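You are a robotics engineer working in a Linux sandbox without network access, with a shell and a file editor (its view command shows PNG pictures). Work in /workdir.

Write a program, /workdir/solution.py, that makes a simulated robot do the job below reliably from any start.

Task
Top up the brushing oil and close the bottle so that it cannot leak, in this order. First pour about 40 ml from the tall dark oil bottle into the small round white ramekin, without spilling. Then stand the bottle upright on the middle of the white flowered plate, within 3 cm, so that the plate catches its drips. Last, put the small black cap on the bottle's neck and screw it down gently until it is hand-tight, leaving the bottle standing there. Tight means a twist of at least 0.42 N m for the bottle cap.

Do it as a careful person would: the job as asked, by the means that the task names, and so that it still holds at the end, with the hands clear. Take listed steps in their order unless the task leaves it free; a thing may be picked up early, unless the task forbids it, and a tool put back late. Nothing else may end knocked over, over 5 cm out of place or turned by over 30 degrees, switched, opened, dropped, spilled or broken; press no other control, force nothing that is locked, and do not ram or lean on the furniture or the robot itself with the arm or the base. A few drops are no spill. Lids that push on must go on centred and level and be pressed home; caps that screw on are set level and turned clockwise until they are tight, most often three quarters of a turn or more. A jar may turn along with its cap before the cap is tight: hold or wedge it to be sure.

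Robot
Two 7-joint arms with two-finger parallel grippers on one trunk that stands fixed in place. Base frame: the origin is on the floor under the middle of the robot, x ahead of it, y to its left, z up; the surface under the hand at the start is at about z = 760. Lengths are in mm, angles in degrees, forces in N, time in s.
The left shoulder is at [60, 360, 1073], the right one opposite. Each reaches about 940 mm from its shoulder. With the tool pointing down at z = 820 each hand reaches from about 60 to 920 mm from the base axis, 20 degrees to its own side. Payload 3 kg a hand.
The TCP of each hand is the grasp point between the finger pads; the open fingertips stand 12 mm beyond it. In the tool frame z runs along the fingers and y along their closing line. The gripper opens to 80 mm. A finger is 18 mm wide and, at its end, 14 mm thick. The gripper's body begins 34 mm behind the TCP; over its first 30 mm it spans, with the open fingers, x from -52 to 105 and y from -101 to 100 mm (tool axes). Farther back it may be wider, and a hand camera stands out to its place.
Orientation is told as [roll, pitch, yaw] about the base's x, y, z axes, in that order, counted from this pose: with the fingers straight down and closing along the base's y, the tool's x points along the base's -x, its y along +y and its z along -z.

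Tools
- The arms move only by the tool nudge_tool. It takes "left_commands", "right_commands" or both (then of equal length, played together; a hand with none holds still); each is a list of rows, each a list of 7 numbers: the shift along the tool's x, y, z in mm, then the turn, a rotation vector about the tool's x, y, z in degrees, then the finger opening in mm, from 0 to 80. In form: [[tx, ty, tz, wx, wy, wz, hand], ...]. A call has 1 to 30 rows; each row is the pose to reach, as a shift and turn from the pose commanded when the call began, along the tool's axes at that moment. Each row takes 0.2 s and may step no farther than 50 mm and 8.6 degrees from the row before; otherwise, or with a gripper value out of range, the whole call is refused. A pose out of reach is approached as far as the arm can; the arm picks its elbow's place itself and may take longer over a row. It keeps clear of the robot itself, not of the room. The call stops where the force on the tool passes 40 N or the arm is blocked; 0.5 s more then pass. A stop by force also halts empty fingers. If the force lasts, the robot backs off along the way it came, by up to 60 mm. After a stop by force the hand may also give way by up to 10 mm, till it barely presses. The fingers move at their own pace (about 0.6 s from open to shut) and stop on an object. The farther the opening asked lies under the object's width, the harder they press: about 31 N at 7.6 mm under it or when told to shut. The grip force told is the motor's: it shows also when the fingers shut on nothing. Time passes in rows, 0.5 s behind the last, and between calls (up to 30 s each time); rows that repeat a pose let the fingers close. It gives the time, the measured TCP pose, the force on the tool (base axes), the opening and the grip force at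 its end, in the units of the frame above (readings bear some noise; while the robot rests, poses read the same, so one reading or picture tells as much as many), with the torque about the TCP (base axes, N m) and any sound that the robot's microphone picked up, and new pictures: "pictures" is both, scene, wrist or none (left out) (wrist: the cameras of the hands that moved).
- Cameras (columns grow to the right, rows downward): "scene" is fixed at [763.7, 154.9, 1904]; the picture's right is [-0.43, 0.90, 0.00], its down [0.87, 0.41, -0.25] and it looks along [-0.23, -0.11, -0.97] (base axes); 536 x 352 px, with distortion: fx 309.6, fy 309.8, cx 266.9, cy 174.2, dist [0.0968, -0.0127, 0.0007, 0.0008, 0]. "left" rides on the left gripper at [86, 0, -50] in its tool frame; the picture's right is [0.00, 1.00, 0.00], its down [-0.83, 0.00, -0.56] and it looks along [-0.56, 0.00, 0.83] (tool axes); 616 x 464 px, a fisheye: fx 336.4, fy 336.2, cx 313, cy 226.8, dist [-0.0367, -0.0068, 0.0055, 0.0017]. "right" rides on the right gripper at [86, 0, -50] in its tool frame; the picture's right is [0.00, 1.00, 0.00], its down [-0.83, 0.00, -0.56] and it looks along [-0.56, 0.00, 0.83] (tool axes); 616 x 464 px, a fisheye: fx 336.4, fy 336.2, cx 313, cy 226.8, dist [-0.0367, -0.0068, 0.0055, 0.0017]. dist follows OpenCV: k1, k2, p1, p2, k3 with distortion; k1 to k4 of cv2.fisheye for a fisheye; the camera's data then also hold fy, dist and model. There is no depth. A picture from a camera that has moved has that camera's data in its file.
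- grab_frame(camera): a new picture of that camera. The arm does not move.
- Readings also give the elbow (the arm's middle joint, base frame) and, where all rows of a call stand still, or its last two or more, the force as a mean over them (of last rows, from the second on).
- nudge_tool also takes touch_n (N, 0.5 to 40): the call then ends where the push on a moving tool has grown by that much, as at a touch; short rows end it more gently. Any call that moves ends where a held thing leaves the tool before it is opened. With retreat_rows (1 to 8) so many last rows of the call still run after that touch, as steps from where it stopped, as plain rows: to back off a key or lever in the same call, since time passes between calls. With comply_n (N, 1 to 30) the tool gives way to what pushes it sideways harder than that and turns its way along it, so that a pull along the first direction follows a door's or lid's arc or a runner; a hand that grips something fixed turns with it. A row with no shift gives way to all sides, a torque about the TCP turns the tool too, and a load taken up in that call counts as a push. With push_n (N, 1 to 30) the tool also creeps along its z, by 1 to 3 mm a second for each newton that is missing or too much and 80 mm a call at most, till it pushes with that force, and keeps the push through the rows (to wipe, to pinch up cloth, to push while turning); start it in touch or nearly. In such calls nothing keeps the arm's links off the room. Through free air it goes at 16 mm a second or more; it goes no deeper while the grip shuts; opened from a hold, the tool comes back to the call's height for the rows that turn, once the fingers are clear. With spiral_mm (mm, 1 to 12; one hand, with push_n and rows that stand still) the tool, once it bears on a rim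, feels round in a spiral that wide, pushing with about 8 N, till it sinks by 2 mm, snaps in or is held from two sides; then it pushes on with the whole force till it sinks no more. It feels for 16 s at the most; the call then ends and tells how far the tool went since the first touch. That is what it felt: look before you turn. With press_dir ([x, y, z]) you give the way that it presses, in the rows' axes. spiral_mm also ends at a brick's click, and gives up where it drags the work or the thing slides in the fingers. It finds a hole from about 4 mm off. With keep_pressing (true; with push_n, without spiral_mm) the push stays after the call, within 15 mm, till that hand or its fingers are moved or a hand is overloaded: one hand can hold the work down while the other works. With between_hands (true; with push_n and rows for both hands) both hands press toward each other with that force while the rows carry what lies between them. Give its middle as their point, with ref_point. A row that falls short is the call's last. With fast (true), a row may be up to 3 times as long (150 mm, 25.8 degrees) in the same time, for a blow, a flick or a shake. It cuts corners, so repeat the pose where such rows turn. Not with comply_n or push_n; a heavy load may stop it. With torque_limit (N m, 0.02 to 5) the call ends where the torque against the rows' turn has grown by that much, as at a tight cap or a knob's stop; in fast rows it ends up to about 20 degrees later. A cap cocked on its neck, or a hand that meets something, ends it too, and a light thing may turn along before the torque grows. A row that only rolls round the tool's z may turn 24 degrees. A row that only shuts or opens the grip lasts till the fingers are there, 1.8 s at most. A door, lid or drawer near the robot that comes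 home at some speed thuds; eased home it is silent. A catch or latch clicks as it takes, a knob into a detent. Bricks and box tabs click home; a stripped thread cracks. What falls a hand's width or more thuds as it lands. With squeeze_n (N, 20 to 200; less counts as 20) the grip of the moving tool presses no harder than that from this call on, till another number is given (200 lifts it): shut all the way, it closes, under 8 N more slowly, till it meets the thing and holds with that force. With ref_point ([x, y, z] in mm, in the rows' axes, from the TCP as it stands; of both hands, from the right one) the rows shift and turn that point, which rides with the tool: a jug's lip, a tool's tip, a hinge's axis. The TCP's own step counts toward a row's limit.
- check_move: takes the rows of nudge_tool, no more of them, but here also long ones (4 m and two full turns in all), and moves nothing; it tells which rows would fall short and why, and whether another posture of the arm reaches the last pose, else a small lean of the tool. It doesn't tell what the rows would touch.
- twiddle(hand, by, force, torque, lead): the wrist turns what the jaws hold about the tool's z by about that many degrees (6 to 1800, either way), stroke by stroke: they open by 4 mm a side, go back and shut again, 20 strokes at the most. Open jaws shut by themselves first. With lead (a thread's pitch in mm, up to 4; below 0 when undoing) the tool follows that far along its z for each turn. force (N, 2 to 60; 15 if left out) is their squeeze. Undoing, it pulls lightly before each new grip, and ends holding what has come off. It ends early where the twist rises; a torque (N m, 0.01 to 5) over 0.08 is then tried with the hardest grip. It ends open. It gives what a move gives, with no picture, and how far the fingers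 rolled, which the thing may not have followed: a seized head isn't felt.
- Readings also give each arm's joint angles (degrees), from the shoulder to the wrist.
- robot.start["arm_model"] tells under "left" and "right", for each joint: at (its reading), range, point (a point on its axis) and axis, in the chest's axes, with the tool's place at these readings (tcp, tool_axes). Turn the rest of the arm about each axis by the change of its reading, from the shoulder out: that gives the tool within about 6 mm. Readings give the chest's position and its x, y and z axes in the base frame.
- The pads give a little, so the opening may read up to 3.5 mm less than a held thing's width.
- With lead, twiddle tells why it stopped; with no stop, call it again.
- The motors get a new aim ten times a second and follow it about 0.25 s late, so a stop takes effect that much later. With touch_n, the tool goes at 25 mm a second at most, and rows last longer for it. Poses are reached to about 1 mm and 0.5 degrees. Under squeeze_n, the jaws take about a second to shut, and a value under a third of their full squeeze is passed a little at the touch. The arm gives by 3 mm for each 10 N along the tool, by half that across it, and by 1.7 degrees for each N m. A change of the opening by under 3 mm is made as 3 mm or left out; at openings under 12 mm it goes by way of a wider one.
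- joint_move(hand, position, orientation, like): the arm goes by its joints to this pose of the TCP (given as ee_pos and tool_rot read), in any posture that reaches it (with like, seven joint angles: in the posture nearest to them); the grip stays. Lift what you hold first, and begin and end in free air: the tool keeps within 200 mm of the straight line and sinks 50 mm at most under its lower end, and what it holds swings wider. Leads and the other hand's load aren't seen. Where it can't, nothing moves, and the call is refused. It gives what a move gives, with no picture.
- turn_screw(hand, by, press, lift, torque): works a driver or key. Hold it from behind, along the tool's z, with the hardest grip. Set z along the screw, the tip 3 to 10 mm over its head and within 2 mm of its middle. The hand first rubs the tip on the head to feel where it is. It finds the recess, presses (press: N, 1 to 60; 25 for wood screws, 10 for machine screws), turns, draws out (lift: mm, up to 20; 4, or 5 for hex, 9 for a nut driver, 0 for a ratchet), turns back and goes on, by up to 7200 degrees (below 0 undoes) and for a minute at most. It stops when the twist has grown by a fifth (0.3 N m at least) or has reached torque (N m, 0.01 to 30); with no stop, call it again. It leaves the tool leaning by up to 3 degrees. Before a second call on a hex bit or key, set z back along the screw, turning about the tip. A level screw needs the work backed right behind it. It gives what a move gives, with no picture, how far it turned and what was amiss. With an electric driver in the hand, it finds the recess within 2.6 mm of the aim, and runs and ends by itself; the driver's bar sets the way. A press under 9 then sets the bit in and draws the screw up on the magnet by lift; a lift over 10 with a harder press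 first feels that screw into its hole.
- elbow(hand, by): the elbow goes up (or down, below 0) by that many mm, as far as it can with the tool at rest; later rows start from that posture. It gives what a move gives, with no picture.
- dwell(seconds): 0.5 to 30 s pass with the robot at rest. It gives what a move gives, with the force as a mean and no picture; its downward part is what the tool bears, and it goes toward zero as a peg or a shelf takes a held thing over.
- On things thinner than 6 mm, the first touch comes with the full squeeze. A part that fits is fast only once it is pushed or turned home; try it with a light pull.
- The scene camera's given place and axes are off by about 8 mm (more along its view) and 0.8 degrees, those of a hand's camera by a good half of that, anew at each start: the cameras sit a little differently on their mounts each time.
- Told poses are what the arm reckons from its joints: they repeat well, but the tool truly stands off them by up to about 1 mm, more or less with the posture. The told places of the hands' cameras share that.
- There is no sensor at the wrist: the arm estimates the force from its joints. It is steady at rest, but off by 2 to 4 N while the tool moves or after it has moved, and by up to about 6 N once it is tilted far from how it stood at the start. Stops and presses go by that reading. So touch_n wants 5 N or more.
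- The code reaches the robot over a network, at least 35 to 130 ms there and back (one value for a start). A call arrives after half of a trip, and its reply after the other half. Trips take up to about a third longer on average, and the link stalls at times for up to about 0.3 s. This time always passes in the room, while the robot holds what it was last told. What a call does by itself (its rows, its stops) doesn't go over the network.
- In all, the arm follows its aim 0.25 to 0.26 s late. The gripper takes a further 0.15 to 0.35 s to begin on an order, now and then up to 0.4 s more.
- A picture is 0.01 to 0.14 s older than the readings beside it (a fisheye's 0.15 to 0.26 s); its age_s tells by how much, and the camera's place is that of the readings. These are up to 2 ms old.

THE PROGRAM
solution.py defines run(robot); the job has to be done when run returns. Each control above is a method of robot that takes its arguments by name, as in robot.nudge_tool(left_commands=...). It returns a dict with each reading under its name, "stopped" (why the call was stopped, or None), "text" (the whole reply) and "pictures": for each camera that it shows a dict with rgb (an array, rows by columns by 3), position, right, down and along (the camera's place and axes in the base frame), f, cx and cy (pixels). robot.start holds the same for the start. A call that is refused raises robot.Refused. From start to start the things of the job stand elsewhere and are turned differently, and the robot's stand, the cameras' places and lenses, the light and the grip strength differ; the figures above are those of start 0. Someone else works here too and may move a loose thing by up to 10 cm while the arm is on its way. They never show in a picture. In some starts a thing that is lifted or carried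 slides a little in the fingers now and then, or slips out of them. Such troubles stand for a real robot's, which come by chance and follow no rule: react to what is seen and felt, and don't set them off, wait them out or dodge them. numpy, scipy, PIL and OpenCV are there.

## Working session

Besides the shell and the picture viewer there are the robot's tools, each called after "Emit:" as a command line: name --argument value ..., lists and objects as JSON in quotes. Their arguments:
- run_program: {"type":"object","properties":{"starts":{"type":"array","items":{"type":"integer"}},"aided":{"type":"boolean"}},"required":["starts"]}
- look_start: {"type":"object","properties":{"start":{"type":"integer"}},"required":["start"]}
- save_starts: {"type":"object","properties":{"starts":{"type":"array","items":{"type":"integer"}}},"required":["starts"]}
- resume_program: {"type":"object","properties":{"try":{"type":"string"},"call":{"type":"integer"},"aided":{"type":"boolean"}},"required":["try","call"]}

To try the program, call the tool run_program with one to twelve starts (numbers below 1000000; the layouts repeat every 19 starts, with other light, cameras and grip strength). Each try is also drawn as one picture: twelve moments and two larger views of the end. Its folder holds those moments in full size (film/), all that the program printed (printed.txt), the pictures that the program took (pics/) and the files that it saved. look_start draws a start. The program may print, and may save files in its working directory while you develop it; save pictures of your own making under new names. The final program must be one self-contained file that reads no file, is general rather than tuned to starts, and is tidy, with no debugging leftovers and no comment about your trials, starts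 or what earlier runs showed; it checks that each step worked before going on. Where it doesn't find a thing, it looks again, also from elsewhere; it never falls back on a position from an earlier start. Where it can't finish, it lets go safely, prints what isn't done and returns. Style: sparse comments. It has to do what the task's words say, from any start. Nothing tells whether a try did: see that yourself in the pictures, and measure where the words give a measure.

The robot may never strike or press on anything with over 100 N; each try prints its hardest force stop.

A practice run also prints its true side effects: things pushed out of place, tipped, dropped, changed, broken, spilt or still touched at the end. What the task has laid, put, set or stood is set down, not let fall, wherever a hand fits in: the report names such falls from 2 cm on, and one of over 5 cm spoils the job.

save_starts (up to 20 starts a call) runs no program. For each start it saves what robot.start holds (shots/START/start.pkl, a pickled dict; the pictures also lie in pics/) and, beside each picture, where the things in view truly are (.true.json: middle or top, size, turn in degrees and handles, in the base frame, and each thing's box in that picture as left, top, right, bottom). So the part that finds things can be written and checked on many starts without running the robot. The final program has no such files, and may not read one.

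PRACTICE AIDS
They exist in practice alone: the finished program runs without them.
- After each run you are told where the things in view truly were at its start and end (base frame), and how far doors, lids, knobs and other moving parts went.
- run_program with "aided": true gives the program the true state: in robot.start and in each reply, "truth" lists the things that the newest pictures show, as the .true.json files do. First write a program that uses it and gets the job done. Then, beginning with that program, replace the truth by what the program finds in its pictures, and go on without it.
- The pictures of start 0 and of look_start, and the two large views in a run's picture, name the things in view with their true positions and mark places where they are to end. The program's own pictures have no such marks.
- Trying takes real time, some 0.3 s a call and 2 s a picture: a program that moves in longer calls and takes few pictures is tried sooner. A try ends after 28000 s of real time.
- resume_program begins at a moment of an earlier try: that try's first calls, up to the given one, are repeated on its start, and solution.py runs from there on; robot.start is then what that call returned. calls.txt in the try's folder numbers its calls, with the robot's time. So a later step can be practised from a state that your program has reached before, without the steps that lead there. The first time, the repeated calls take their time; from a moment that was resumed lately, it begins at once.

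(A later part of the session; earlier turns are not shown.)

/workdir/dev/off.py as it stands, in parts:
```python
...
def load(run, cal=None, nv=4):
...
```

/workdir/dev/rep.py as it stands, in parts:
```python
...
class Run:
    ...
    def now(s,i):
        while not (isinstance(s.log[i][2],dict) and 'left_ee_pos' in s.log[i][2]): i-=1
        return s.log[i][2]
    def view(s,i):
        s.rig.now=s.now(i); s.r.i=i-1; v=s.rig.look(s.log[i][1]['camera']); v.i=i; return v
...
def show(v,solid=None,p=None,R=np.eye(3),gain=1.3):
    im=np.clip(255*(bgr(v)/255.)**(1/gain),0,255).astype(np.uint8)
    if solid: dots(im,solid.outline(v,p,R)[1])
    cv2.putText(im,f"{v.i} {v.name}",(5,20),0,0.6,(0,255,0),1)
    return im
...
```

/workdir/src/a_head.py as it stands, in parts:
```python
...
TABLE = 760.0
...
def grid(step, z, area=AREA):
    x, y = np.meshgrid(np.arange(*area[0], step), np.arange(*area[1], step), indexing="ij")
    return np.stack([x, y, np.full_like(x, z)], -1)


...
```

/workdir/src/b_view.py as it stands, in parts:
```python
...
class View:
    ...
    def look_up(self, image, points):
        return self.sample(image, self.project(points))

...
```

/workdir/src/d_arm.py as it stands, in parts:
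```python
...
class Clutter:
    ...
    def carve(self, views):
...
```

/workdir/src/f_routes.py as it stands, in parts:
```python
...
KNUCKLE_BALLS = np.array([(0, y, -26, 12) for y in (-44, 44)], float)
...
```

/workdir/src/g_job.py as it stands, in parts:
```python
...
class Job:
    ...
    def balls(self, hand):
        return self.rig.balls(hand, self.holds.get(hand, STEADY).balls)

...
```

View /workdir/tmp/x.png

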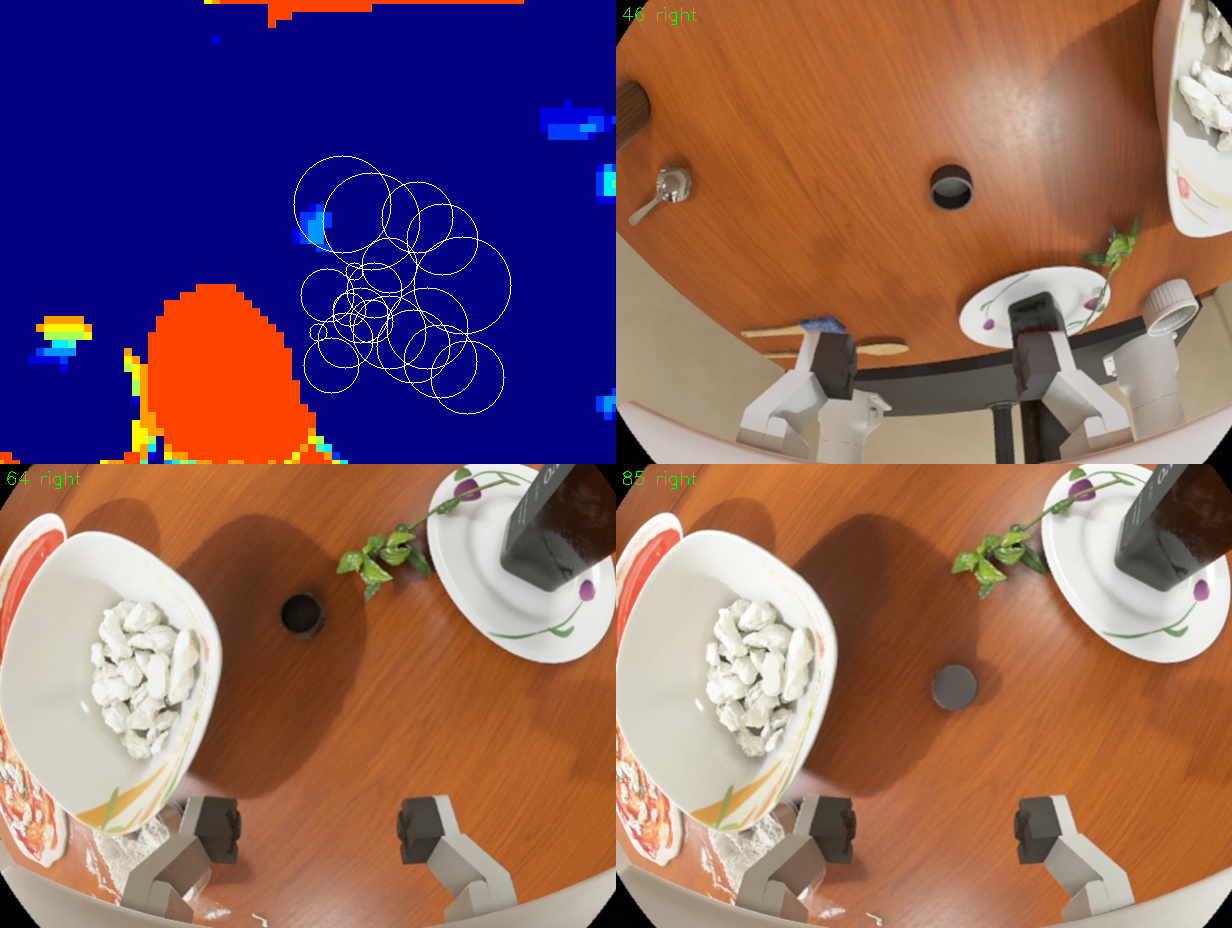

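```bash
cd /workdir && export OMP_NUM_THREADS=1 OPENBLAS_NUM_THREADS=1 && python3 - <<'EOF'
import glob,json
names={}
for f in glob.glob('shots/*/pics/*.true.json')+glob.glob('shots/*/*.true.json'):
    d=json.load(open(f))
    for t in (d if isinstance(d,list) else d.get('things',[])): names[t['name']]=t.get('size')
print(names)
EOF
cat > dev/t39.py <<'EOF'
exec(open('dev/rep.py').read())
import builtins
print=lambda *a:None
r=Run('022_start13'); rig=r.rig; c=rig.clutter
last=None
for i,(n,k,o) in enumerate(r.log):
    if isinstance(o,dict):
        t=[(t['name'],t.get('centre')) for t in o.get('truth') or [] if 'mozz' in t['name']]
        if t and t!=last: builtins.print(i,t); last=t
ims=[cv2.resize(cv2.imread(f'runs/022_start13/film/{f}')[130:290,70:260],None,fx=2.43,fy=2.43,interpolation=cv2.INTER_CUBIC) for f in ('08_335s.png','09_447s.png','10_554s.png','11_666s.png')]
vs=[r.view(i) for i in (2,10,12,14,64,46)]
out=[]
for v in vs:
    red, green, blue = cv2.blur(v.rgb, (3, 3)).transpose(2, 0, 1)
    wood = cv2.erode(((green < 0.72 * red) & (blue < 0.62 * red) & (red > 45)).astype(np.uint8),np.ones((5,5)))>0
    im=show(v); im[wood]=im[wood]*.5+[100,0,0]; out.append(im)
top=np.hstack(ims); top=cv2.resize(top,(1848,top.shape[0]))
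cv2.imwrite('tmp/x.png',np.vstack([top,np.hstack(out[:3]),np.hstack(out[3:])]))
EOF
python3 dev/t39.py
```

```text
{'olive oil bottle': [58.0, 58.0, 306.0], 'oil dish': [90.0, 88.0, 46.0], 'plate': [85.0, 85.0], 'mozzarella piece': [33.0, 41.0, 16.0], 'square bowl': [216.0, 216.0, 88.0], 'basil sprig': [88.0, 148.0, 63.0], 'pepper mill': [56.0, 56.0, 180.0]}
0 [('mozzarella piece', [632.0, -344.0, 794.0])]
11 [('mozzarella piece', [664.0, -392.0, 805.0]), ('mozzarella piece', [671.0, -363.0, 801.0]), ('mozzarella piece', [688.0, -398.0, 798.0]), ('mozzarella piece', [710.0, -370.0, 795.0]), ('mozzarella piece', [634.0, -369.0, 795.0]), ('mozzarella piece', [632.0, -344.0, 794.0]), ('mozzarella piece', [653.0, -342.0, 791.0]), ('mozzarella piece', [678.0, -363.0, 786.0]), ('mozzarella piece', [720.0, -343.0, 787.0]), ('mozzarella piece', [699.0, -382.0, 780.0]), ('mozzarella piece', [730.0, -369.0, 783.0]), ('mozzarella piece', [647.0, -385.0, 784.0])]
12 [('mozzarella piece', [664.0, -392.0, 805.0]), ('mozzarella piece', [671.0, -363.0, 801.0]), ('mozzarella piece', [688.0, -398.0, 798.0]), ('mozzarella piece', [710.0, -370.0, 795.0]), ('mozzarella piece', [634.0, -369.0, 795.0]), ('mozzarella piece', [632.0, -344.0, 794.0]), ('mozzarella piece', [653.0, -342.0, 791.0]), ('mozzarella piece', [678.0, -363.0, 786.0]), ('mozzarella piece', [720.0, -343.0, 787.0]), ('mozzarella piece', [675.0, -389.0, 785.0]), ('mozzarella piece', [699.0, -382.0, 780.0]), ('mozzarella piece', [647.0, -385.0, 784.0])]
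13 [('mozzarella piece', [634.0, -369.0, 795.0]), ('mozzarella piece', [632.0, -344.0, 794.0]), ('mozzarella piece', [664.0, -392.0, 805.0]), ('mozzarella piece', [671.0, -363.0, 801.0]), ('mozzarella piece', [647.0, -385.0, 784.0]), ('mozzarella piece', [653.0, -342.0, 791.0]), ('mozzarella piece', [688.0, -398.0, 798.0]), ('mozzarella piece', [649.0, -314.0, 790.0]), ('mozzarella piece', [675.0, -389.0, 785.0])]
14 [('mozzarella piece', [634.0, -369.0, 795.0]), ('mozzarella piece', [632.0, -344.0, 794.0]), ('mozzarella piece', [664.0, -392.0, 805.0]), ('mozzarella piece', [671.0, -363.0, 801.0]), ('mozzarella piece', [647.0, -385.0, 784.0]), ('mozzarella piece', [653.0, -342.0, 791.0]), ('mozzarella piece', [688.0, -398.0, 798.0]), ('mozzarella piece', [649.0, -314.0, 790.0]), ('mozzarella piece', [678.0, -363.0, 786.0])]
19 [('mozzarella piece', [632.0, -344.0, 794.0])]
21 [('mozzarella piece', [733.0, -304.0, 773.0]), ('mozzarella piece', [649.0, -314.0, 790.0]), ('mozzarella piece', [721.0, -333.0, 773.0]), ('mozzarella piece', [663.0, -335.0, 778.0]), ('mozzarella piece', [746.0, -341.0, 784.0]), ('mozzarella piece', [720.0, -343.0, 787.0])]
22 [('mozzarella piece', [733.0, -304.0, 773.0]), ('mozzarella piece', [649.0, -314.0, 790.0]), ('mozzarella piece', [721.0, -333.0, 773.0]), ('mozzarella piece', [663.0, -335.0, 778.0]), ('mozzarella piece', [746.0, -341.0, 784.0])]
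23 [('mozzarella piece', [632.0, -344.0, 794.0])]
25 [('mozzarella piece', [632.0, -344.0, 794.0]), ('mozzarella piece', [634.0, -369.0, 795.0]), ('mozzarella piece', [664.0, -392.0, 805.0]), ('mozzarella piece', [671.0, -363.0, 801.0]), ('mozzarella piece', [653.0, -342.0, 791.0]), ('mozzarella piece', [649.0, -314.0, 790.0]), ('mozzarella piece', [647.0, -385.0, 784.0]), ('mozzarella piece', [688.0, -398.0, 798.0]), ('mozzarella piece', [678.0, -363.0, 786.0]), ('mozzarella piece', [663.0, -335.0, 778.0]), ('mozzarella piece', [710.0, -370.0, 795.0])]
26 [('mozzarella piece', [671.0, -363.0, 801.0]), ('mozzarella piece', [664.0, -392.0, 805.0]), ('mozzarella piece', [632.0, -344.0, 794.0]), ('mozzarella piece', [653.0, -342.0, 791.0]), ('mozzarella piece', [649.0, -314.0, 790.0]), ('mozzarella piece', [634.0, -369.0, 795.0]), ('mozzarella piece', [710.0, -370.0, 795.0]), ('mozzarella piece', [688.0, -398.0, 798.0]), ('mozzarella piece', [678.0, -363.0, 786.0]), ('mozzarella piece', [720.0, -343.0, 787.0]), ('mozzarella piece', [663.0, -335.0, 778.0]), ('mozzarella piece', [647.0, -385.0, 784.0])]
27 [('mozzarella piece', [733.0, -304.0, 773.0]), ('mozzarella piece', [746.0, -341.0, 784.0]), ('mozzarella piece', [720.0, -343.0, 787.0]), ('mozzarella piece', [649.0, -314.0, 790.0]), ('mozzarella piece', [671.0, -363.0, 801.0]), ('mozzarella piece', [710.0, -370.0, 795.0]), ('mozzarella piece', [721.0, -333.0, 773.0]), ('mozzarella piece', [653.0, -342.0, 791.0]), ('mozzarella piece', [730.0, -369.0, 783.0]), ('mozzarella piece', [663.0, -335.0, 778.0])]
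28 [('mozzarella piece', [733.0, -304.0, 773.0]), ('mozzarella piece', [746.0, -341.0, 784.0]), ('mozzarella piece', [720.0, -343.0, 787.0]), ('mozzarella piece', [721.0, -333.0, 773.0]), ('mozzarella piece', [649.0, -314.0, 790.0]), ('mozzarella piece', [710.0, -370.0, 795.0]), ('mozzarella piece', [730.0, -369.0, 783.0]), ('mozzarella piece', [663.0, -335.0, 778.0])]
29 [('mozzarella piece', [733.0, -304.0, 773.0]), ('mozzarella piece', [746.0, -341.0, 784.0]), ('mozzarella piece', [721.0, -333.0, 773.0]), ('mozzarella piece', [720.0, -343.0, 787.0]), ('mozzarella piece', [649.0, -314.0, 790.0])]
30 [('mozzarella piece', [733.0, -304.0, 773.0]), ('mozzarella piece', [746.0, -341.0, 784.0]), ('mozzarella piece', [721.0, -333.0, 773.0])]
32 [('mozzarella piece', [733.0, -304.0, 773.0]), ('mozzarella piece', [746.0, -341.0, 784.0]), ('mozzarella piece', [721.0, -333.0, 773.0]), ('mozzarella piece', [720.0, -343.0, 787.0])]
34 [('mozzarella piece', [733.0, -304.0, 773.0]), ('mozzarella piece', [746.0, -341.0, 784.0]), ('mozzarella piece', [721.0, -333.0, 773.0]), ('mozzarella piece', [649.0, -314.0, 790.0])]
37 [('mozzarella piece', [733.0, -304.0, 773.0]), ('mozzarella piece', [746.0, -341.0, 784.0]), ('mozzarella piece', [721.0, -333.0, 773.0]), ('mozzarella piece', [720.0, -343.0, 787.0])]
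38 [('mozzarella piece', [649.0, -314.0, 790.0]), ('mozzarella piece', [733.0, -304.0, 773.0]), ('mozzarella piece', [663.0, -335.0, 778.0]), ('mozzarella piece', [653.0, -342.0, 791.0]), ('mozzarella piece', [721.0, -333.0, 773.0])]
39 [('mozzarella piece', [649.0, -314.0, 790.0]), ('mozzarella piece', [733.0, -304.0, 773.0]), ('mozzarella piece', [663.0, -335.0, 778.0]), ('mozzarella piece', [653.0, -342.0, 791.0]), ('mozzarella piece', [721.0, -333.0, 773.0]), ('mozzarella piece', [632.0, -344.0, 794.0])]
41 [('mozzarella piece', [649.0, -314.0, 790.0]), ('mozzarella piece', [733.0, -304.0, 773.0]), ('mozzarella piece', [663.0, -335.0, 778.0]), ('mozzarella piece', [653.0, -342.0, 791.0]), ('mozzarella piece', [632.0, -344.0, 794.0])]
42 [('mozzarella piece', [649.0, -314.0, 790.0]), ('mozzarella piece', [733.0, -304.0, 773.0]), ('mozzarella piece', [663.0, -335.0, 778.0]), ('mozzarella piece', [653.0, -342.0, 791.0]), ('mozzarella piece', [632.0, -344.0, 794.0]), ('mozzarella piece', [721.0, -333.0, 773.0])]
43 [('mozzarella piece', [649.0, -314.0, 790.0]), ('mozzarella piece', [733.0, -304.0, 773.0]), ('mozzarella piece', [653.0, -342.0, 791.0]), ('mozzarella piece', [663.0, -335.0, 778.0]), ('mozzarella piece', [632.0, -344.0, 794.0]), ('mozzarella piece', [721.0, -333.0, 773.0]), ('mozzarella piece', [720.0, -343.0, 787.0]), ('mozzarella piece', [671.0, -363.0, 801.0])]
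44 [('mozzarella piece', [649.0, -314.0, 790.0]), ('mozzarella piece', [733.0, -304.0, 773.0]), ('mozzarella piece', [663.0, -335.0, 778.0]), ('mozzarella piece', [653.0, -342.0, 791.0]), ('mozzarella piece', [721.0, -333.0, 773.0]), ('mozzarella piece', [632.0, -344.0, 794.0]), ('mozzarella piece', [720.0, -343.0, 787.0])]
45 [('mozzarella piece', [649.0, -314.0, 790.0]), ('mozzarella piece', [733.0, -304.0, 773.0]), ('mozzarella piece', [663.0, -335.0, 778.0]), ('mozzarella piece', [653.0, -342.0, 791.0]), ('mozzarella piece', [721.0, -333.0, 773.0]), ('mozzarella piece', [720.0, -343.0, 787.0]), ('mozzarella piece', [632.0, -344.0, 794.0]), ('mozzarella piece', [746.0, -341.0, 784.0])]
46 [('mozzarella piece', [649.0, -314.0, 790.0]), ('mozzarella piece', [733.0, -304.0, 773.0]), ('mozzarella crumb', [677.0, -313.0, 769.0]), ('mozzarella crumb', [627.0, -320.0, 772.0]), ('mozzarella piece', [663.0, -335.0, 778.0]), ('mozzarella piece', [653.0, -342.0, 791.0]), ('mozzarella piece', [721.0, -333.0, 773.0]), ('mozzarella piece', [720.0, -343.0, 787.0])]
48 [('mozzarella piece', [649.0, -314.0, 790.0]), ('mozzarella crumb', [627.0, -320.0, 772.0]), ('mozzarella crumb', [677.0, -313.0, 769.0]), ('mozzarella piece', [632.0, -344.0, 794.0]), ('mozzarella piece', [653.0, -342.0, 791.0]), ('mozzarella piece', [733.0, -304.0, 773.0]), ('mozzarella piece', [663.0, -335.0, 778.0]), ('mozzarella piece', [671.0, -363.0, 801.0])]
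49 [('mozzarella piece', [649.0, -314.0, 790.0]), ('mozzarella crumb', [627.0, -320.0, 772.0]), ('mozzarella piece', [632.0, -344.0, 794.0]), ('mozzarella piece', [653.0, -342.0, 791.0]), ('mozzarella piece', [733.0, -304.0, 773.0]), ('mozzarella piece', [663.0, -335.0, 778.0]), ('mozzarella piece', [671.0, -363.0, 801.0])]
50 [('mozzarella piece', [649.0, -314.0, 790.0]), ('mozzarella crumb', [627.0, -320.0, 772.0]), ('mozzarella piece', [733.0, -304.0, 773.0]), ('mozzarella piece', [663.0, -335.0, 778.0]), ('mozzarella piece', [653.0, -342.0, 791.0]), ('mozzarella piece', [632.0, -344.0, 794.0]), ('mozzarella piece', [721.0, -333.0, 773.0])]
51 [('mozzarella piece', [649.0, -314.0, 790.0]), ('mozzarella piece', [733.0, -304.0, 773.0]), ('mozzarella piece', [663.0, -335.0, 778.0]), ('mozzarella piece', [653.0, -342.0, 791.0]), ('mozzarella piece', [632.0, -344.0, 794.0]), ('mozzarella piece', [721.0, -333.0, 773.0]), ('mozzarella piece', [695.0, -349.0, 774.0])]
56 [('mozzarella piece', [649.0, -314.0, 790.0]), ('mozzarella piece', [632.0, -344.0, 794.0]), ('mozzarella piece', [653.0, -342.0, 791.0]), ('mozzarella piece', [634.0, -369.0, 795.0]), ('mozzarella piece', [671.0, -363.0, 801.0]), ('mozzarella piece', [663.0, -335.0, 778.0]), ('mozzarella piece', [664.0, -392.0, 805.0]), ('mozzarella piece', [678.0, -363.0, 786.0]), ('mozzarella piece', [647.0, -385.0, 784.0]), ('mozzarella piece', [695.0, -349.0, 774.0])]
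57 [('mozzarella piece', [647.0, -305.0, 777.0]), ('mozzarella piece', [668.0, -313.0, 789.0]), ('mozzarella piece', [647.0, -338.0, 793.0]), ('mozzarella piece', [654.0, -338.0, 778.0]), ('mozzarella piece', [672.0, -334.0, 782.0]), ('mozzarella piece', [643.0, -360.0, 802.0]), ('mozzarella piece', [703.0, -309.0, 789.0]), ('mozzarella piece', [713.0, -302.0, 779.0]), ('mozzarella piece', [683.0, -348.0, 799.0]), ('mozzarella piece', [725.0, -292.0, 781.0])]
58 [('mozzarella piece', [646.0, -304.0, 777.0]), ('mozzarella piece', [667.0, -312.0, 790.0]), ('mozzarella piece', [646.0, -337.0, 794.0]), ('mozzarella piece', [653.0, -337.0, 779.0]), ('mozzarella piece', [671.0, -333.0, 784.0]), ('mozzarella piece', [642.0, -358.0, 804.0]), ('mozzarella piece', [702.0, -308.0, 791.0]), ('mozzarella piece', [712.0, -302.0, 780.0]), ('mozzarella piece', [682.0, -346.0, 801.0]), ('mozzarella piece', [724.0, -292.0, 781.0])]
59 [('mozzarella piece', [651.0, -306.0, 777.0]), ('mozzarella piece', [672.0, -317.0, 789.0]), ('mozzarella piece', [650.0, -340.0, 793.0]), ('mozzarella piece', [657.0, -340.0, 778.0]), ('mozzarella piece', [675.0, -337.0, 783.0]), ('mozzarella piece', [645.0, -361.0, 803.0]), ('mozzarella piece', [707.0, -314.0, 790.0]), ('mozzarella piece', [718.0, -309.0, 779.0]), ('mozzarella piece', [685.0, -351.0, 799.0]), ('mozzarella piece', [727.0, -298.0, 780.0])]
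60 [('mozzarella piece', [655.0, -312.0, 786.0]), ('mozzarella piece', [677.0, -327.0, 789.0]), ('mozzarella piece', [656.0, -348.0, 792.0]), ('mozzarella piece', [660.0, -344.0, 777.0]), ('mozzarella piece', [653.0, -372.0, 796.0]), ('mozzarella piece', [679.0, -342.0, 778.0]), ('mozzarella piece', [712.0, -320.0, 786.0]), ('mozzarella piece', [720.0, -312.0, 775.0]), ('mozzarella piece', [729.0, -301.0, 777.0]), ('mozzarella piece', [692.0, -359.0, 788.0])]
61 [('mozzarella piece', [655.0, -312.0, 786.0]), ('mozzarella piece', [677.0, -327.0, 789.0]), ('mozzarella piece', [656.0, -348.0, 792.0]), ('mozzarella piece', [712.0, -320.0, 786.0]), ('mozzarella piece', [660.0, -344.0, 777.0]), ('mozzarella piece', [679.0, -342.0, 778.0]), ('mozzarella piece', [653.0, -372.0, 796.0]), ('mozzarella piece', [729.0, -301.0, 777.0]), ('mozzarella piece', [720.0, -312.0, 775.0]), ('mozzarella piece', [692.0, -359.0, 788.0]), ('mozzarella piece', [676.0, -387.0, 805.0])]
62 [('mozzarella piece', [655.0, -312.0, 786.0]), ('mozzarella piece', [677.0, -327.0, 789.0]), ('mozzarella piece', [656.0, -348.0, 792.0]), ('mozzarella piece', [712.0, -320.0, 786.0]), ('mozzarella piece', [660.0, -344.0, 777.0]), ('mozzarella piece', [729.0, -301.0, 777.0]), ('mozzarella piece', [679.0, -342.0, 778.0]), ('mozzarella piece', [720.0, -312.0, 775.0]), ('mozzarella piece', [653.0, -372.0, 796.0]), ('mozzarella piece', [712.0, -341.0, 779.0])]
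63 [('mozzarella piece', [655.0, -312.0, 786.0]), ('mozzarella piece', [677.0, -327.0, 789.0]), ('mozzarella piece', [729.0, -301.0, 777.0]), ('mozzarella piece', [712.0, -320.0, 786.0]), ('mozzarella piece', [720.0, -312.0, 775.0]), ('mozzarella piece', [656.0, -348.0, 792.0]), ('mozzarella piece', [679.0, -342.0, 778.0]), ('mozzarella piece', [660.0, -344.0, 777.0]), ('mozzarella piece', [712.0, -341.0, 779.0]), ('mozzarella piece', [749.0, -323.0, 781.0])]
66 [('mozzarella piece', [655.0, -312.0, 786.0]), ('mozzarella piece', [677.0, -327.0, 789.0]), ('mozzarella piece', [656.0, -348.0, 792.0]), ('mozzarella piece', [712.0, -320.0, 786.0]), ('mozzarella piece', [729.0, -301.0, 777.0]), ('mozzarella piece', [653.0, -372.0, 796.0]), ('mozzarella piece', [679.0, -342.0, 778.0]), ('mozzarella piece', [660.0, -344.0, 777.0]), ('mozzarella piece', [676.0, -387.0, 805.0]), ('mozzarella piece', [720.0, -312.0, 775.0]), ('mozzarella piece', [692.0, -359.0, 788.0])]
67 [('mozzarella piece', [677.0, -327.0, 789.0]), ('mozzarella piece', [655.0, -312.0, 786.0]), ('mozzarella piece', [712.0, -320.0, 786.0]), ('mozzarella piece', [729.0, -301.0, 777.0]), ('mozzarella piece', [656.0, -348.0, 792.0]), ('mozzarella piece', [720.0, -312.0, 775.0]), ('mozzarella piece', [749.0, -323.0, 781.0]), ('mozzarella piece', [676.0, -387.0, 805.0]), ('mozzarella piece', [679.0, -342.0, 778.0]), ('mozzarella piece', [653.0, -372.0, 796.0]), ('mozzarella piece', [692.0, -359.0, 788.0]), ('mozzarella piece', [712.0, -341.0, 779.0])]
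68 [('mozzarella piece', [677.0, -327.0, 789.0]), ('mozzarella piece', [655.0, -312.0, 786.0]), ('mozzarella piece', [712.0, -320.0, 786.0]), ('mozzarella piece', [729.0, -301.0, 777.0]), ('mozzarella piece', [656.0, -348.0, 792.0]), ('mozzarella piece', [720.0, -312.0, 775.0]), ('mozzarella piece', [676.0, -387.0, 805.0]), ('mozzarella piece', [749.0, -323.0, 781.0]), ('mozzarella piece', [653.0, -372.0, 796.0]), ('mozzarella piece', [679.0, -342.0, 778.0]), ('mozzarella piece', [692.0, -359.0, 788.0])]
69 [('mozzarella piece', [655.0, -312.0, 786.0]), ('mozzarella piece', [677.0, -327.0, 789.0]), ('mozzarella piece', [656.0, -348.0, 792.0]), ('mozzarella piece', [653.0, -372.0, 796.0]), ('mozzarella piece', [660.0, -344.0, 777.0]), ('mozzarella piece', [676.0, -387.0, 805.0]), ('mozzarella piece', [679.0, -342.0, 778.0]), ('mozzarella piece', [670.0, -372.0, 786.0]), ('mozzarella piece', [712.0, -320.0, 786.0]), ('mozzarella piece', [692.0, -359.0, 788.0])]
< truncated lines 44-46 >
...ce', [660.0, -344.0, 777.0]), ('mozzarella piece', [653.0, -372.0, 796.0]), ('mozzarella piece', [679.0, -342.0, 778.0]), ('mozzarella piece', [712.0, -320.0, 786.0]), ('mozzarella piece', [692.0, -359.0, 788.0]), ('mozzarella piece', [720.0, -312.0, 775.0]), ('mozzarella piece', [712.0, -341.0, 779.0]), ('mozzarella piece', [676.0, -387.0, 805.0])]
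75 [('mozzarella piece', [655.0, -312.0, 786.0]), ('mozzarella piece', [656.0, -348.0, 792.0]), ('mozzarella piece', [660.0, -344.0, 777.0]), ('mozzarella piece', [677.0, -327.0, 789.0]), ('mozzarella piece', [679.0, -342.0, 778.0]), ('mozzarella piece', [653.0, -372.0, 796.0]), ('mozzarella piece', [712.0, -320.0, 786.0]), ('mozzarella piece', [720.0, -312.0, 775.0]), ('mozzarella piece', [692.0, -359.0, 788.0]), ('mozzarella piece', [712.0, -341.0, 779.0]), ('mozzarella piece', [729.0, -301.0, 777.0])]
77 [('mozzarella piece', [655.0, -312.0, 786.0]), ('mozzarella piece', [677.0, -327.0, 789.0]), ('mozzarella piece', [656.0, -348.0, 792.0]), ('mozzarella piece', [660.0, -344.0, 777.0]), ('mozzarella piece', [679.0, -342.0, 778.0]), ('mozzarella piece', [653.0, -372.0, 796.0]), ('mozzarella piece', [712.0, -320.0, 786.0]), ('mozzarella piece', [720.0, -312.0, 775.0]), ('mozzarella piece', [729.0, -301.0, 777.0]), ('mozzarella piece', [692.0, -359.0, 788.0]), ('mozzarella piece', [712.0, -341.0, 779.0])]
78 [('mozzarella piece', [656.0, -312.0, 787.0]), ('mozzarella piece', [677.0, -328.0, 789.0]), ('mozzarella piece', [656.0, -348.0, 793.0]), ('mozzarella piece', [660.0, -344.0, 777.0]), ('mozzarella piece', [679.0, -342.0, 779.0]), ('mozzarella piece', [653.0, -372.0, 797.0]), ('mozzarella piece', [713.0, -321.0, 786.0]), ('mozzarella piece', [720.0, -313.0, 774.0]), ('mozzarella piece', [730.0, -303.0, 776.0]), ('mozzarella piece', [692.0, -360.0, 789.0]), ('mozzarella piece', [713.0, -342.0, 779.0])]
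79 [('mozzarella piece', [656.0, -312.0, 787.0]), ('mozzarella piece', [677.0, -328.0, 789.0]), ('mozzarella piece', [656.0, -349.0, 793.0]), ('mozzarella piece', [660.0, -345.0, 777.0]), ('mozzarella piece', [679.0, -343.0, 779.0]), ('mozzarella piece', [653.0, -372.0, 797.0]), ('mozzarella piece', [713.0, -321.0, 786.0]), ('mozzarella piece', [720.0, -313.0, 774.0]), ('mozzarella piece', [730.0, -303.0, 776.0]), ('mozzarella piece', [713.0, -342.0, 779.0]), ('mozzarella piece', [692.0, -360.0, 788.0])]
80 [('mozzarella piece', [656.0, -312.0, 787.0]), ('mozzarella piece', [677.0, -328.0, 789.0]), ('mozzarella piece', [656.0, -349.0, 793.0]), ('mozzarella piece', [660.0, -345.0, 777.0]), ('mozzarella piece', [679.0, -342.0, 779.0]), ('mozzarella piece', [653.0, -372.0, 797.0]), ('mozzarella piece', [713.0, -321.0, 786.0]), ('mozzarella piece', [720.0, -313.0, 774.0]), ('mozzarella piece', [730.0, -303.0, 776.0]), ('mozzarella piece', [692.0, -360.0, 788.0]), ('mozzarella piece', [713.0, -342.0, 779.0])]
81 [('mozzarella piece', [655.0, -313.0, 786.0]), ('mozzarella piece', [677.0, -329.0, 789.0]), ('mozzarella piece', [656.0, -349.0, 791.0]), ('mozzarella piece', [660.0, -345.0, 776.0]), ('mozzarella piece', [653.0, -373.0, 795.0]), ('mozzarella piece', [679.0, -343.0, 778.0]), ('mozzarella piece', [712.0, -321.0, 786.0]), ('mozzarella piece', [720.0, -312.0, 775.0]), ('mozzarella piece', [729.0, -302.0, 777.0]), ('mozzarella piece', [692.0, -360.0, 788.0])]
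83 [('mozzarella piece', [655.0, -313.0, 786.0]), ('mozzarella piece', [677.0, -329.0, 789.0]), ('mozzarella piece', [729.0, -302.0, 777.0]), ('mozzarella piece', [712.0, -321.0, 786.0]), ('mozzarella piece', [720.0, -312.0, 775.0]), ('mozzarella piece', [656.0, -349.0, 791.0]), ('mozzarella piece', [679.0, -343.0, 778.0]), ('mozzarella piece', [660.0, -345.0, 776.0]), ('mozzarella piece', [749.0, -323.0, 782.0]), ('mozzarella piece', [712.0, -342.0, 779.0])]
84 [('mozzarella piece', [655.0, -313.0, 786.0]), ('mozzarella piece', [677.0, -329.0, 789.0]), ('mozzarella piece', [729.0, -302.0, 777.0]), ('mozzarella piece', [712.0, -321.0, 786.0]), ('mozzarella piece', [720.0, -312.0, 775.0]), ('mozzarella piece', [656.0, -349.0, 791.0]), ('mozzarella piece', [679.0, -343.0, 778.0]), ('mozzarella piece', [660.0, -345.0, 776.0]), ('mozzarella piece', [712.0, -342.0, 779.0]), ('mozzarella piece', [749.0, -323.0, 782.0])]
87 [('mozzarella piece', [655.0, -313.0, 786.0]), ('mozzarella piece', [677.0, -329.0, 789.0]), ('mozzarella piece', [729.0, -302.0, 777.0]), ('mozzarella piece', [712.0, -321.0, 786.0]), ('mozzarella piece', [720.0, -312.0, 775.0]), ('mozzarella piece', [656.0, -349.0, 791.0]), ('mozzarella piece', [679.0, -343.0, 778.0]), ('mozzarella piece', [660.0, -345.0, 776.0]), ('mozzarella piece', [653.0, -373.0, 795.0]), ('mozzarella piece', [749.0, -323.0, 782.0])]
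88 [('mozzarella piece', [655.0, -313.0, 786.0]), ('mozzarella piece', [677.0, -329.0, 789.0]), ('mozzarella piece', [729.0, -302.0, 777.0]), ('mozzarella piece', [712.0, -321.0, 786.0]), ('mozzarella piece', [656.0, -349.0, 791.0]), ('mozzarella piece', [720.0, -312.0, 775.0]), ('mozzarella piece', [679.0, -343.0, 778.0]), ('mozzarella piece', [660.0, -345.0, 776.0]), ('mozzarella piece', [653.0, -373.0, 795.0])]
89 [('mozzarella piece', [655.0, -313.0, 786.0]), ('mozzarella piece', [677.0, -329.0, 789.0]), ('mozzarella piece', [656.0, -349.0, 791.0]), ('mozzarella piece', [712.0, -321.0, 786.0]), ('mozzarella piece', [729.0, -302.0, 777.0]), ('mozzarella piece', [720.0, -312.0, 775.0]), ('mozzarella piece', [679.0, -343.0, 778.0]), ('mozzarella piece', [653.0, -373.0, 795.0]), ('mozzarella piece', [660.0, -345.0, 776.0])]
90 [('mozzarella piece', [655.0, -313.0, 786.0]), ('mozzarella piece', [677.0, -329.0, 789.0]), ('mozzarella piece', [656.0, -349.0, 791.0]), ('mozzarella piece', [712.0, -321.0, 786.0]), ('mozzarella piece', [729.0, -302.0, 777.0]), ('mozzarella piece', [653.0, -373.0, 795.0]), ('mozzarella piece', [679.0, -343.0, 778.0]), ('mozzarella piece', [660.0, -345.0, 776.0]), ('mozzarella piece', [720.0, -312.0, 775.0])]
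91 [('mozzarella piece', [655.0, -313.0, 786.0]), ('mozzarella piece', [677.0, -329.0, 789.0]), ('mozzarella piece', [656.0, -349.0, 791.0]), ('mozzarella piece', [712.0, -321.0, 786.0])]
92 [('mozzarella piece', [655.0, -313.0, 786.0]), ('mozzarella piece', [677.0, -329.0, 789.0]), ('mozzarella piece', [656.0, -349.0, 791.0]), ('mozzarella piece', [712.0, -321.0, 786.0]), ('mozzarella piece', [729.0, -302.0, 777.0]), ('mozzarella piece', [653.0, -373.0, 795.0]), ('mozzarella piece', [679.0, -343.0, 778.0]), ('mozzarella piece', [660.0, -345.0, 776.0]), ('mozzarella piece', [720.0, -312.0, 775.0])]
95 [('mozzarella piece', [655.0, -313.0, 786.0]), ('mozzarella piece', [677.0, -329.0, 789.0]), ('mozzarella piece', [656.0, -349.0, 791.0])]
97 [('mozzarella piece', [655.0, -313.0, 786.0]), ('mozzarella piece', [677.0, -329.0, 789.0]), ('mozzarella piece', [656.0, -349.0, 791.0]), ('mozzarella piece', [712.0, -321.0, 786.0]), ('mozzarella piece', [729.0, -302.0, 777.0]), ('mozzarella piece', [653.0, -373.0, 795.0]), ('mozzarella piece', [679.0, -343.0, 778.0]), ('mozzarella piece', [660.0, -345.0, 776.0]), ('mozzarella piece', [720.0, -312.0, 775.0])]
99 [('mozzarella piece', [655.0, -313.0, 786.0]), ('mozzarella piece', [677.0, -329.0, 789.0]), ('mozzarella piece', [656.0, -349.0, 791.0]), ('mozzarella crumb', [707.0, -300.0, 774.0]), ('mozzarella piece', [712.0, -321.0, 786.0]), ('mozzarella piece', [729.0, -302.0, 777.0]), ('mozzarella piece', [653.0, -373.0, 795.0]), ('mozzarella piece', [679.0, -343.0, 778.0]), ('mozzarella piece', [660.0, -345.0, 776.0])]
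100 [('mozzarella piece', [655.0, -313.0, 786.0]), ('mozzarella piece', [677.0, -329.0, 789.0]), ('mozzarella piece', [656.0, -349.0, 791.0]), ('mozzarella crumb', [707.0, -300.0, 774.0]), ('mozzarella piece', [712.0, -321.0, 786.0]), ('mozzarella piece', [729.0, -302.0, 777.0]), ('mozzarella piece', [653.0, -373.0, 795.0])]
103 [('mozzarella piece', [655.0, -313.0, 786.0]), ('mozzarella piece', [677.0, -329.0, 789.0]), ('mozzarella piece', [656.0, -349.0, 791.0]), ('mozzarella piece', [660.0, -345.0, 776.0]), ('mozzarella crumb', [707.0, -300.0, 774.0]), ('mozzarella piece', [712.0, -321.0, 786.0]), ('mozzarella piece', [653.0, -373.0, 795.0])]
106 [('mozzarella piece', [655.0, -313.0, 786.0]), ('mozzarella piece', [677.0, -329.0, 789.0]), ('mozzarella piece', [656.0, -349.0, 791.0]), ('mozzarella piece', [660.0, -345.0, 776.0]), ('mozzarella piece', [653.0, -373.0, 795.0]), ('mozzarella crumb', [707.0, -300.0, 774.0]), ('mozzarella crumb', [692.0, -317.0, 770.0]), ('mozzarella piece', [679.0, -343.0, 778.0])]
109 [('mozzarella piece', [655.0, -313.0, 786.0]), ('mozzarella piece', [656.0, -349.0, 791.0]), ('mozzarella piece', [677.0, -329.0, 789.0]), ('mozzarella piece', [660.0, -345.0, 776.0]), ('mozzarella piece', [653.0, -373.0, 795.0]), ('mozzarella piece', [679.0, -343.0, 778.0]), ('mozzarella crumb', [692.0, -317.0, 770.0]), ('mozzarella crumb', [707.0, -300.0, 774.0])]
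113 [('mozzarella piece', [655.0, -313.0, 786.0]), ('mozzarella piece', [656.0, -349.0, 791.0]), ('mozzarella piece', [677.0, -329.0, 789.0]), ('mozzarella piece', [660.0, -345.0, 776.0]), ('mozzarella piece', [653.0, -373.0, 795.0]), ('mozzarella crumb', [707.0, -300.0, 774.0]), ('mozzarella piece', [712.0, -321.0, 786.0]), ('mozzarella piece', [729.0, -302.0, 777.0])]
114 [('mozzarella piece', [677.0, -329.0, 789.0]), ('mozzarella piece', [655.0, -313.0, 786.0]), ('mozzarella piece', [676.0, -388.0, 805.0]), ('mozzarella piece', [656.0, -349.0, 791.0]), ('mozzarella piece', [653.0, -373.0, 795.0]), ('mozzarella piece', [712.0, -321.0, 786.0]), ('mozzarella piece', [692.0, -360.0, 788.0]), ('mozzarella piece', [679.0, -343.0, 778.0]), ('mozzarella piece', [660.0, -345.0, 776.0]), ('mozzarella piece', [723.0, -364.0, 790.0])]
115 [('mozzarella piece', [655.0, -313.0, 786.0]), ('mozzarella piece', [677.0, -329.0, 789.0]), ('mozzarella piece', [656.0, -349.0, 791.0]), ('mozzarella crumb', [707.0, -300.0, 774.0]), ('mozzarella piece', [660.0, -345.0, 776.0]), ('mozzarella piece', [712.0, -321.0, 786.0]), ('mozzarella piece', [653.0, -373.0, 795.0]), ('mozzarella crumb', [692.0, -317.0, 770.0]), ('mozzarella piece', [679.0, -343.0, 778.0])]
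116 [('mozzarella piece', [655.0, -313.0, 786.0]), ('mozzarella piece', [677.0, -329.0, 789.0]), ('mozzarella piece', [656.0, -349.0, 791.0]), ('mozzarella piece', [660.0, -345.0, 776.0]), ('mozzarella piece', [712.0, -321.0, 786.0]), ('mozzarella piece', [653.0, -373.0, 795.0]), ('mozzarella crumb', [692.0, -317.0, 770.0]), ('mozzarella piece', [679.0, -343.0, 778.0]), ('mozzarella piece', [729.0, -302.0, 777.0])]
117 [('mozzarella piece', [655.0, -313.0, 786.0]), ('mozzarella piece', [677.0, -329.0, 789.0]), ('mozzarella piece', [656.0, -349.0, 791.0]), ('mozzarella crumb', [692.0, -317.0, 770.0]), ('mozzarella piece', [660.0, -345.0, 776.0]), ('mozzarella piece', [679.0, -343.0, 778.0]), ('mozzarella piece', [712.0, -321.0, 786.0]), ('mozzarella piece', [729.0, -302.0, 777.0]), ('mozzarella piece', [720.0, -312.0, 775.0]), ('mozzarella piece', [653.0, -373.0, 795.0])]
118 [('mozzarella piece', [655.0, -313.0, 786.0]), ('mozzarella piece', [677.0, -329.0, 789.0]), ('mozzarella crumb', [707.0, -300.0, 774.0]), ('mozzarella piece', [656.0, -349.0, 791.0]), ('mozzarella crumb', [692.0, -317.0, 770.0]), ('mozzarella piece', [660.0, -345.0, 776.0]), ('mozzarella piece', [679.0, -343.0, 778.0]), ('mozzarella piece', [712.0, -321.0, 786.0]), ('mozzarella piece', [729.0, -302.0, 777.0]), ('mozzarella piece', [720.0, -312.0, 775.0])]
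119 [('mozzarella piece', [655.0, -313.0, 786.0]), ('mozzarella piece', [677.0, -329.0, 789.0]), ('mozzarella crumb', [707.0, -300.0, 774.0]), ('mozzarella crumb', [692.0, -317.0, 770.0]), ('mozzarella piece', [660.0, -345.0, 776.0]), ('mozzarella piece', [656.0, -349.0, 791.0]), ('mozzarella piece', [679.0, -343.0, 778.0]), ('mozzarella piece', [720.0, -312.0, 775.0]), ('mozzarella piece', [729.0, -302.0, 777.0]), ('mozzarella piece', [712.0, -321.0, 786.0]), ('mozzarella piece', [653.0, -373.0, 795.0])]
121 [('mozzarella piece', [655.0, -313.0, 786.0]), ('mozzarella crumb', [707.0, -300.0, 774.0]), ('mozzarella piece', [677.0, -329.0, 789.0]), ('mozzarella crumb', [692.0, -317.0, 770.0]), ('mozzarella piece', [660.0, -345.0, 776.0]), ('mozzarella piece', [656.0, -349.0, 791.0]), ('mozzarella piece', [679.0, -343.0, 778.0]), ('mozzarella piece', [720.0, -312.0, 775.0]), ('mozzarella piece', [729.0, -302.0, 777.0]), ('mozzarella piece', [712.0, -321.0, 786.0]), ('mozzarella piece', [653.0, -373.0, 795.0])]
123 [('mozzarella piece', [655.0, -313.0, 786.0]), ('mozzarella piece', [656.0, -349.0, 791.0]), ('mozzarella piece', [677.0, -329.0, 789.0]), ('mozzarella piece', [660.0, -345.0, 776.0]), ('mozzarella piece', [653.0, -373.0, 795.0]), ('mozzarella piece', [679.0, -343.0, 778.0]), ('mozzarella crumb', [692.0, -317.0, 770.0]), ('mozzarella crumb', [707.0, -300.0, 774.0])]
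140 [('mozzarella piece', [655.0, -313.0, 786.0]), ('mozzarella piece', [677.0, -329.0, 789.0]), ('mozzarella piece', [656.0, -349.0, 791.0]), ('mozzarella piece', [653.0, -373.0, 795.0]), ('mozzarella piece', [712.0, -321.0, 786.0]), ('mozzarella piece', [676.0, -388.0, 805.0]), ('mozzarella crumb', [707.0, -300.0, 774.0])]
141 [('mozzarella piece', [655.0, -313.0, 786.0]), ('mozzarella piece', [677.0, -329.0, 789.0]), ('mozzarella piece', [656.0, -349.0, 791.0]), ('mozzarella crumb', [707.0, -300.0, 774.0]), ('mozzarella piece', [712.0, -321.0, 786.0]), ('mozzarella piece', [729.0, -302.0, 777.0]), ('mozzarella piece', [653.0, -373.0, 795.0])]
143 [('mozzarella piece', [655.0, -313.0, 786.0]), ('mozzarella piece', [677.0, -329.0, 789.0]), ('mozzarella piece', [656.0, -349.0, 791.0]), ('mozzarella piece', [712.0, -321.0, 786.0]), ('mozzarella crumb', [707.0, -300.0, 774.0]), ('mozzarella piece', [653.0, -373.0, 795.0]), ('mozzarella piece', [729.0, -302.0, 777.0])]
144 [('mozzarella piece', [677.0, -329.0, 789.0]), ('mozzarella piece', [655.0, -313.0, 786.0]), ('mozzarella piece', [676.0, -388.0, 805.0]), ('mozzarella piece', [653.0, -373.0, 795.0]), ('mozzarella piece', [656.0, -349.0, 791.0]), ('mozzarella piece', [712.0, -321.0, 786.0]), ('mozzarella piece', [692.0, -360.0, 788.0])]
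145 [('mozzarella piece', [655.0, -313.0, 786.0]), ('mozzarella piece', [677.0, -329.0, 789.0]), ('mozzarella piece', [656.0, -349.0, 791.0]), ('mozzarella piece', [653.0, -373.0, 795.0]), ('mozzarella piece', [676.0, -388.0, 805.0]), ('mozzarella piece', [712.0, -321.0, 786.0]), ('mozzarella piece', [660.0, -345.0, 776.0])]
146 [('mozzarella piece', [655.0, -313.0, 786.0])]
```

View /workdir/tmp/x.png

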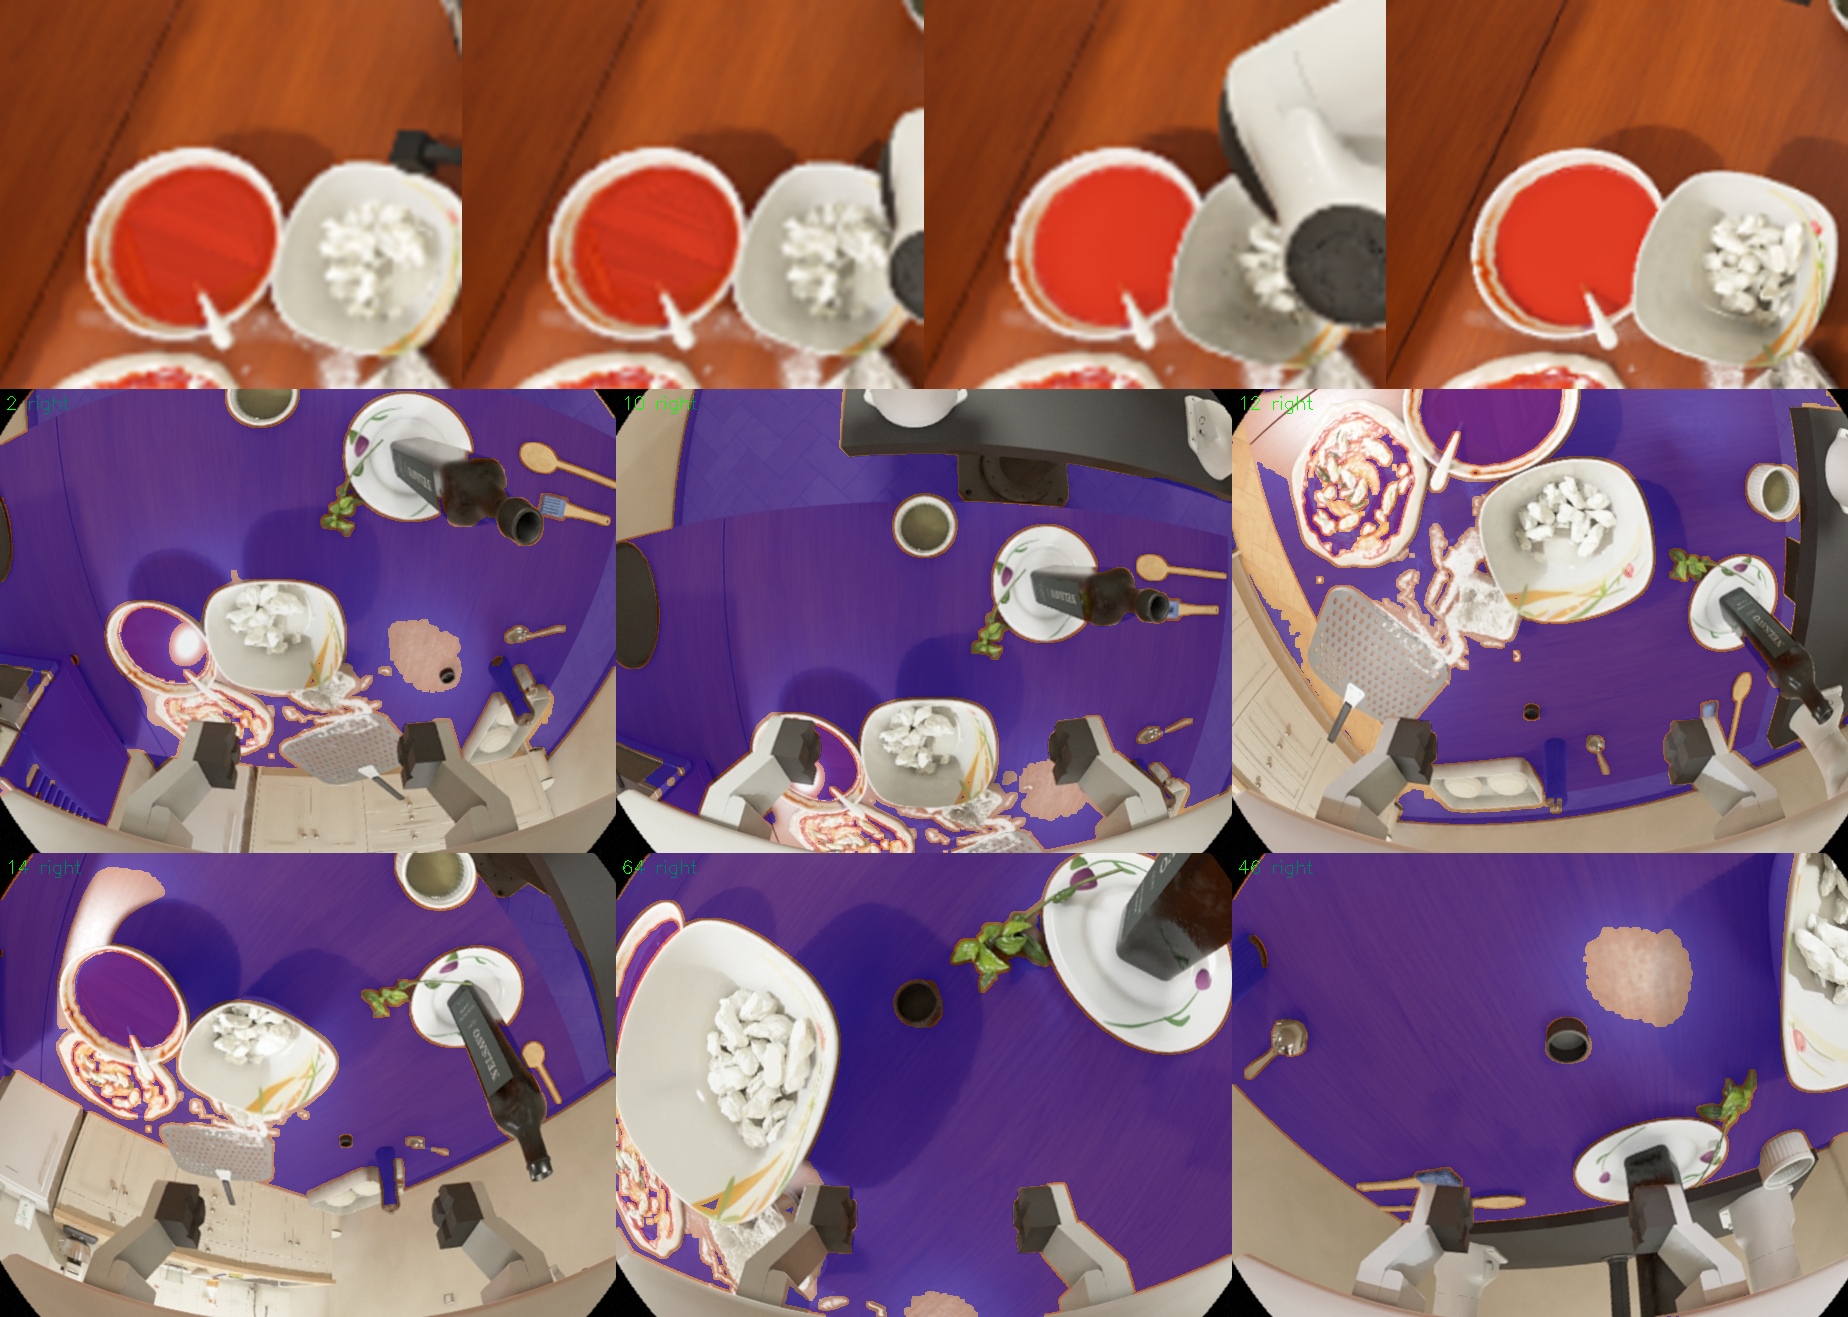

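```bash
cd /workdir && export OMP_NUM_THREADS=1 OPENBLAS_NUM_THREADS=1 && cat > dev/t39.py <<'EOF'
exec(open('dev/rep.py').read())
import builtins
print=lambda *a:None
r=Run('022_start13'); rig=r.rig; c=rig.clutter
rig.now=r.now(58); B=rig.balls('right',KNUCKLE_BALLS)
area=((450,900),(-650,-100)); out=[]
for i in (2,12):
    v=r.view(i); im=np.ascontiguousarray(v.look_up(v.rgb,grid(1.,TABLE+86,area))[0][...,::-1]).astype(np.uint8)
    raw=((~c.bare)*c.levels).max(2)
    for a,b in np.argwhere(raw>=80): cv2.circle(im,(int(-750+10*b+650),int(100+10*a-450)),2,(0,200,0) if c.heights[a,b]>=80 else (255,0,0),-1)
    for b in B[15:20]: cv2.circle(im,(int(b[1]+650),int(b[0]-450)),int(b[3]),(0,0,0),1)
    out.append(im)
    c.carve([r.view(22),r.view(46)])
cv2.imwrite('tmp/x.png',np.hstack(out))
EOF
python3 dev/t39.py
```

```text
(no output)
```

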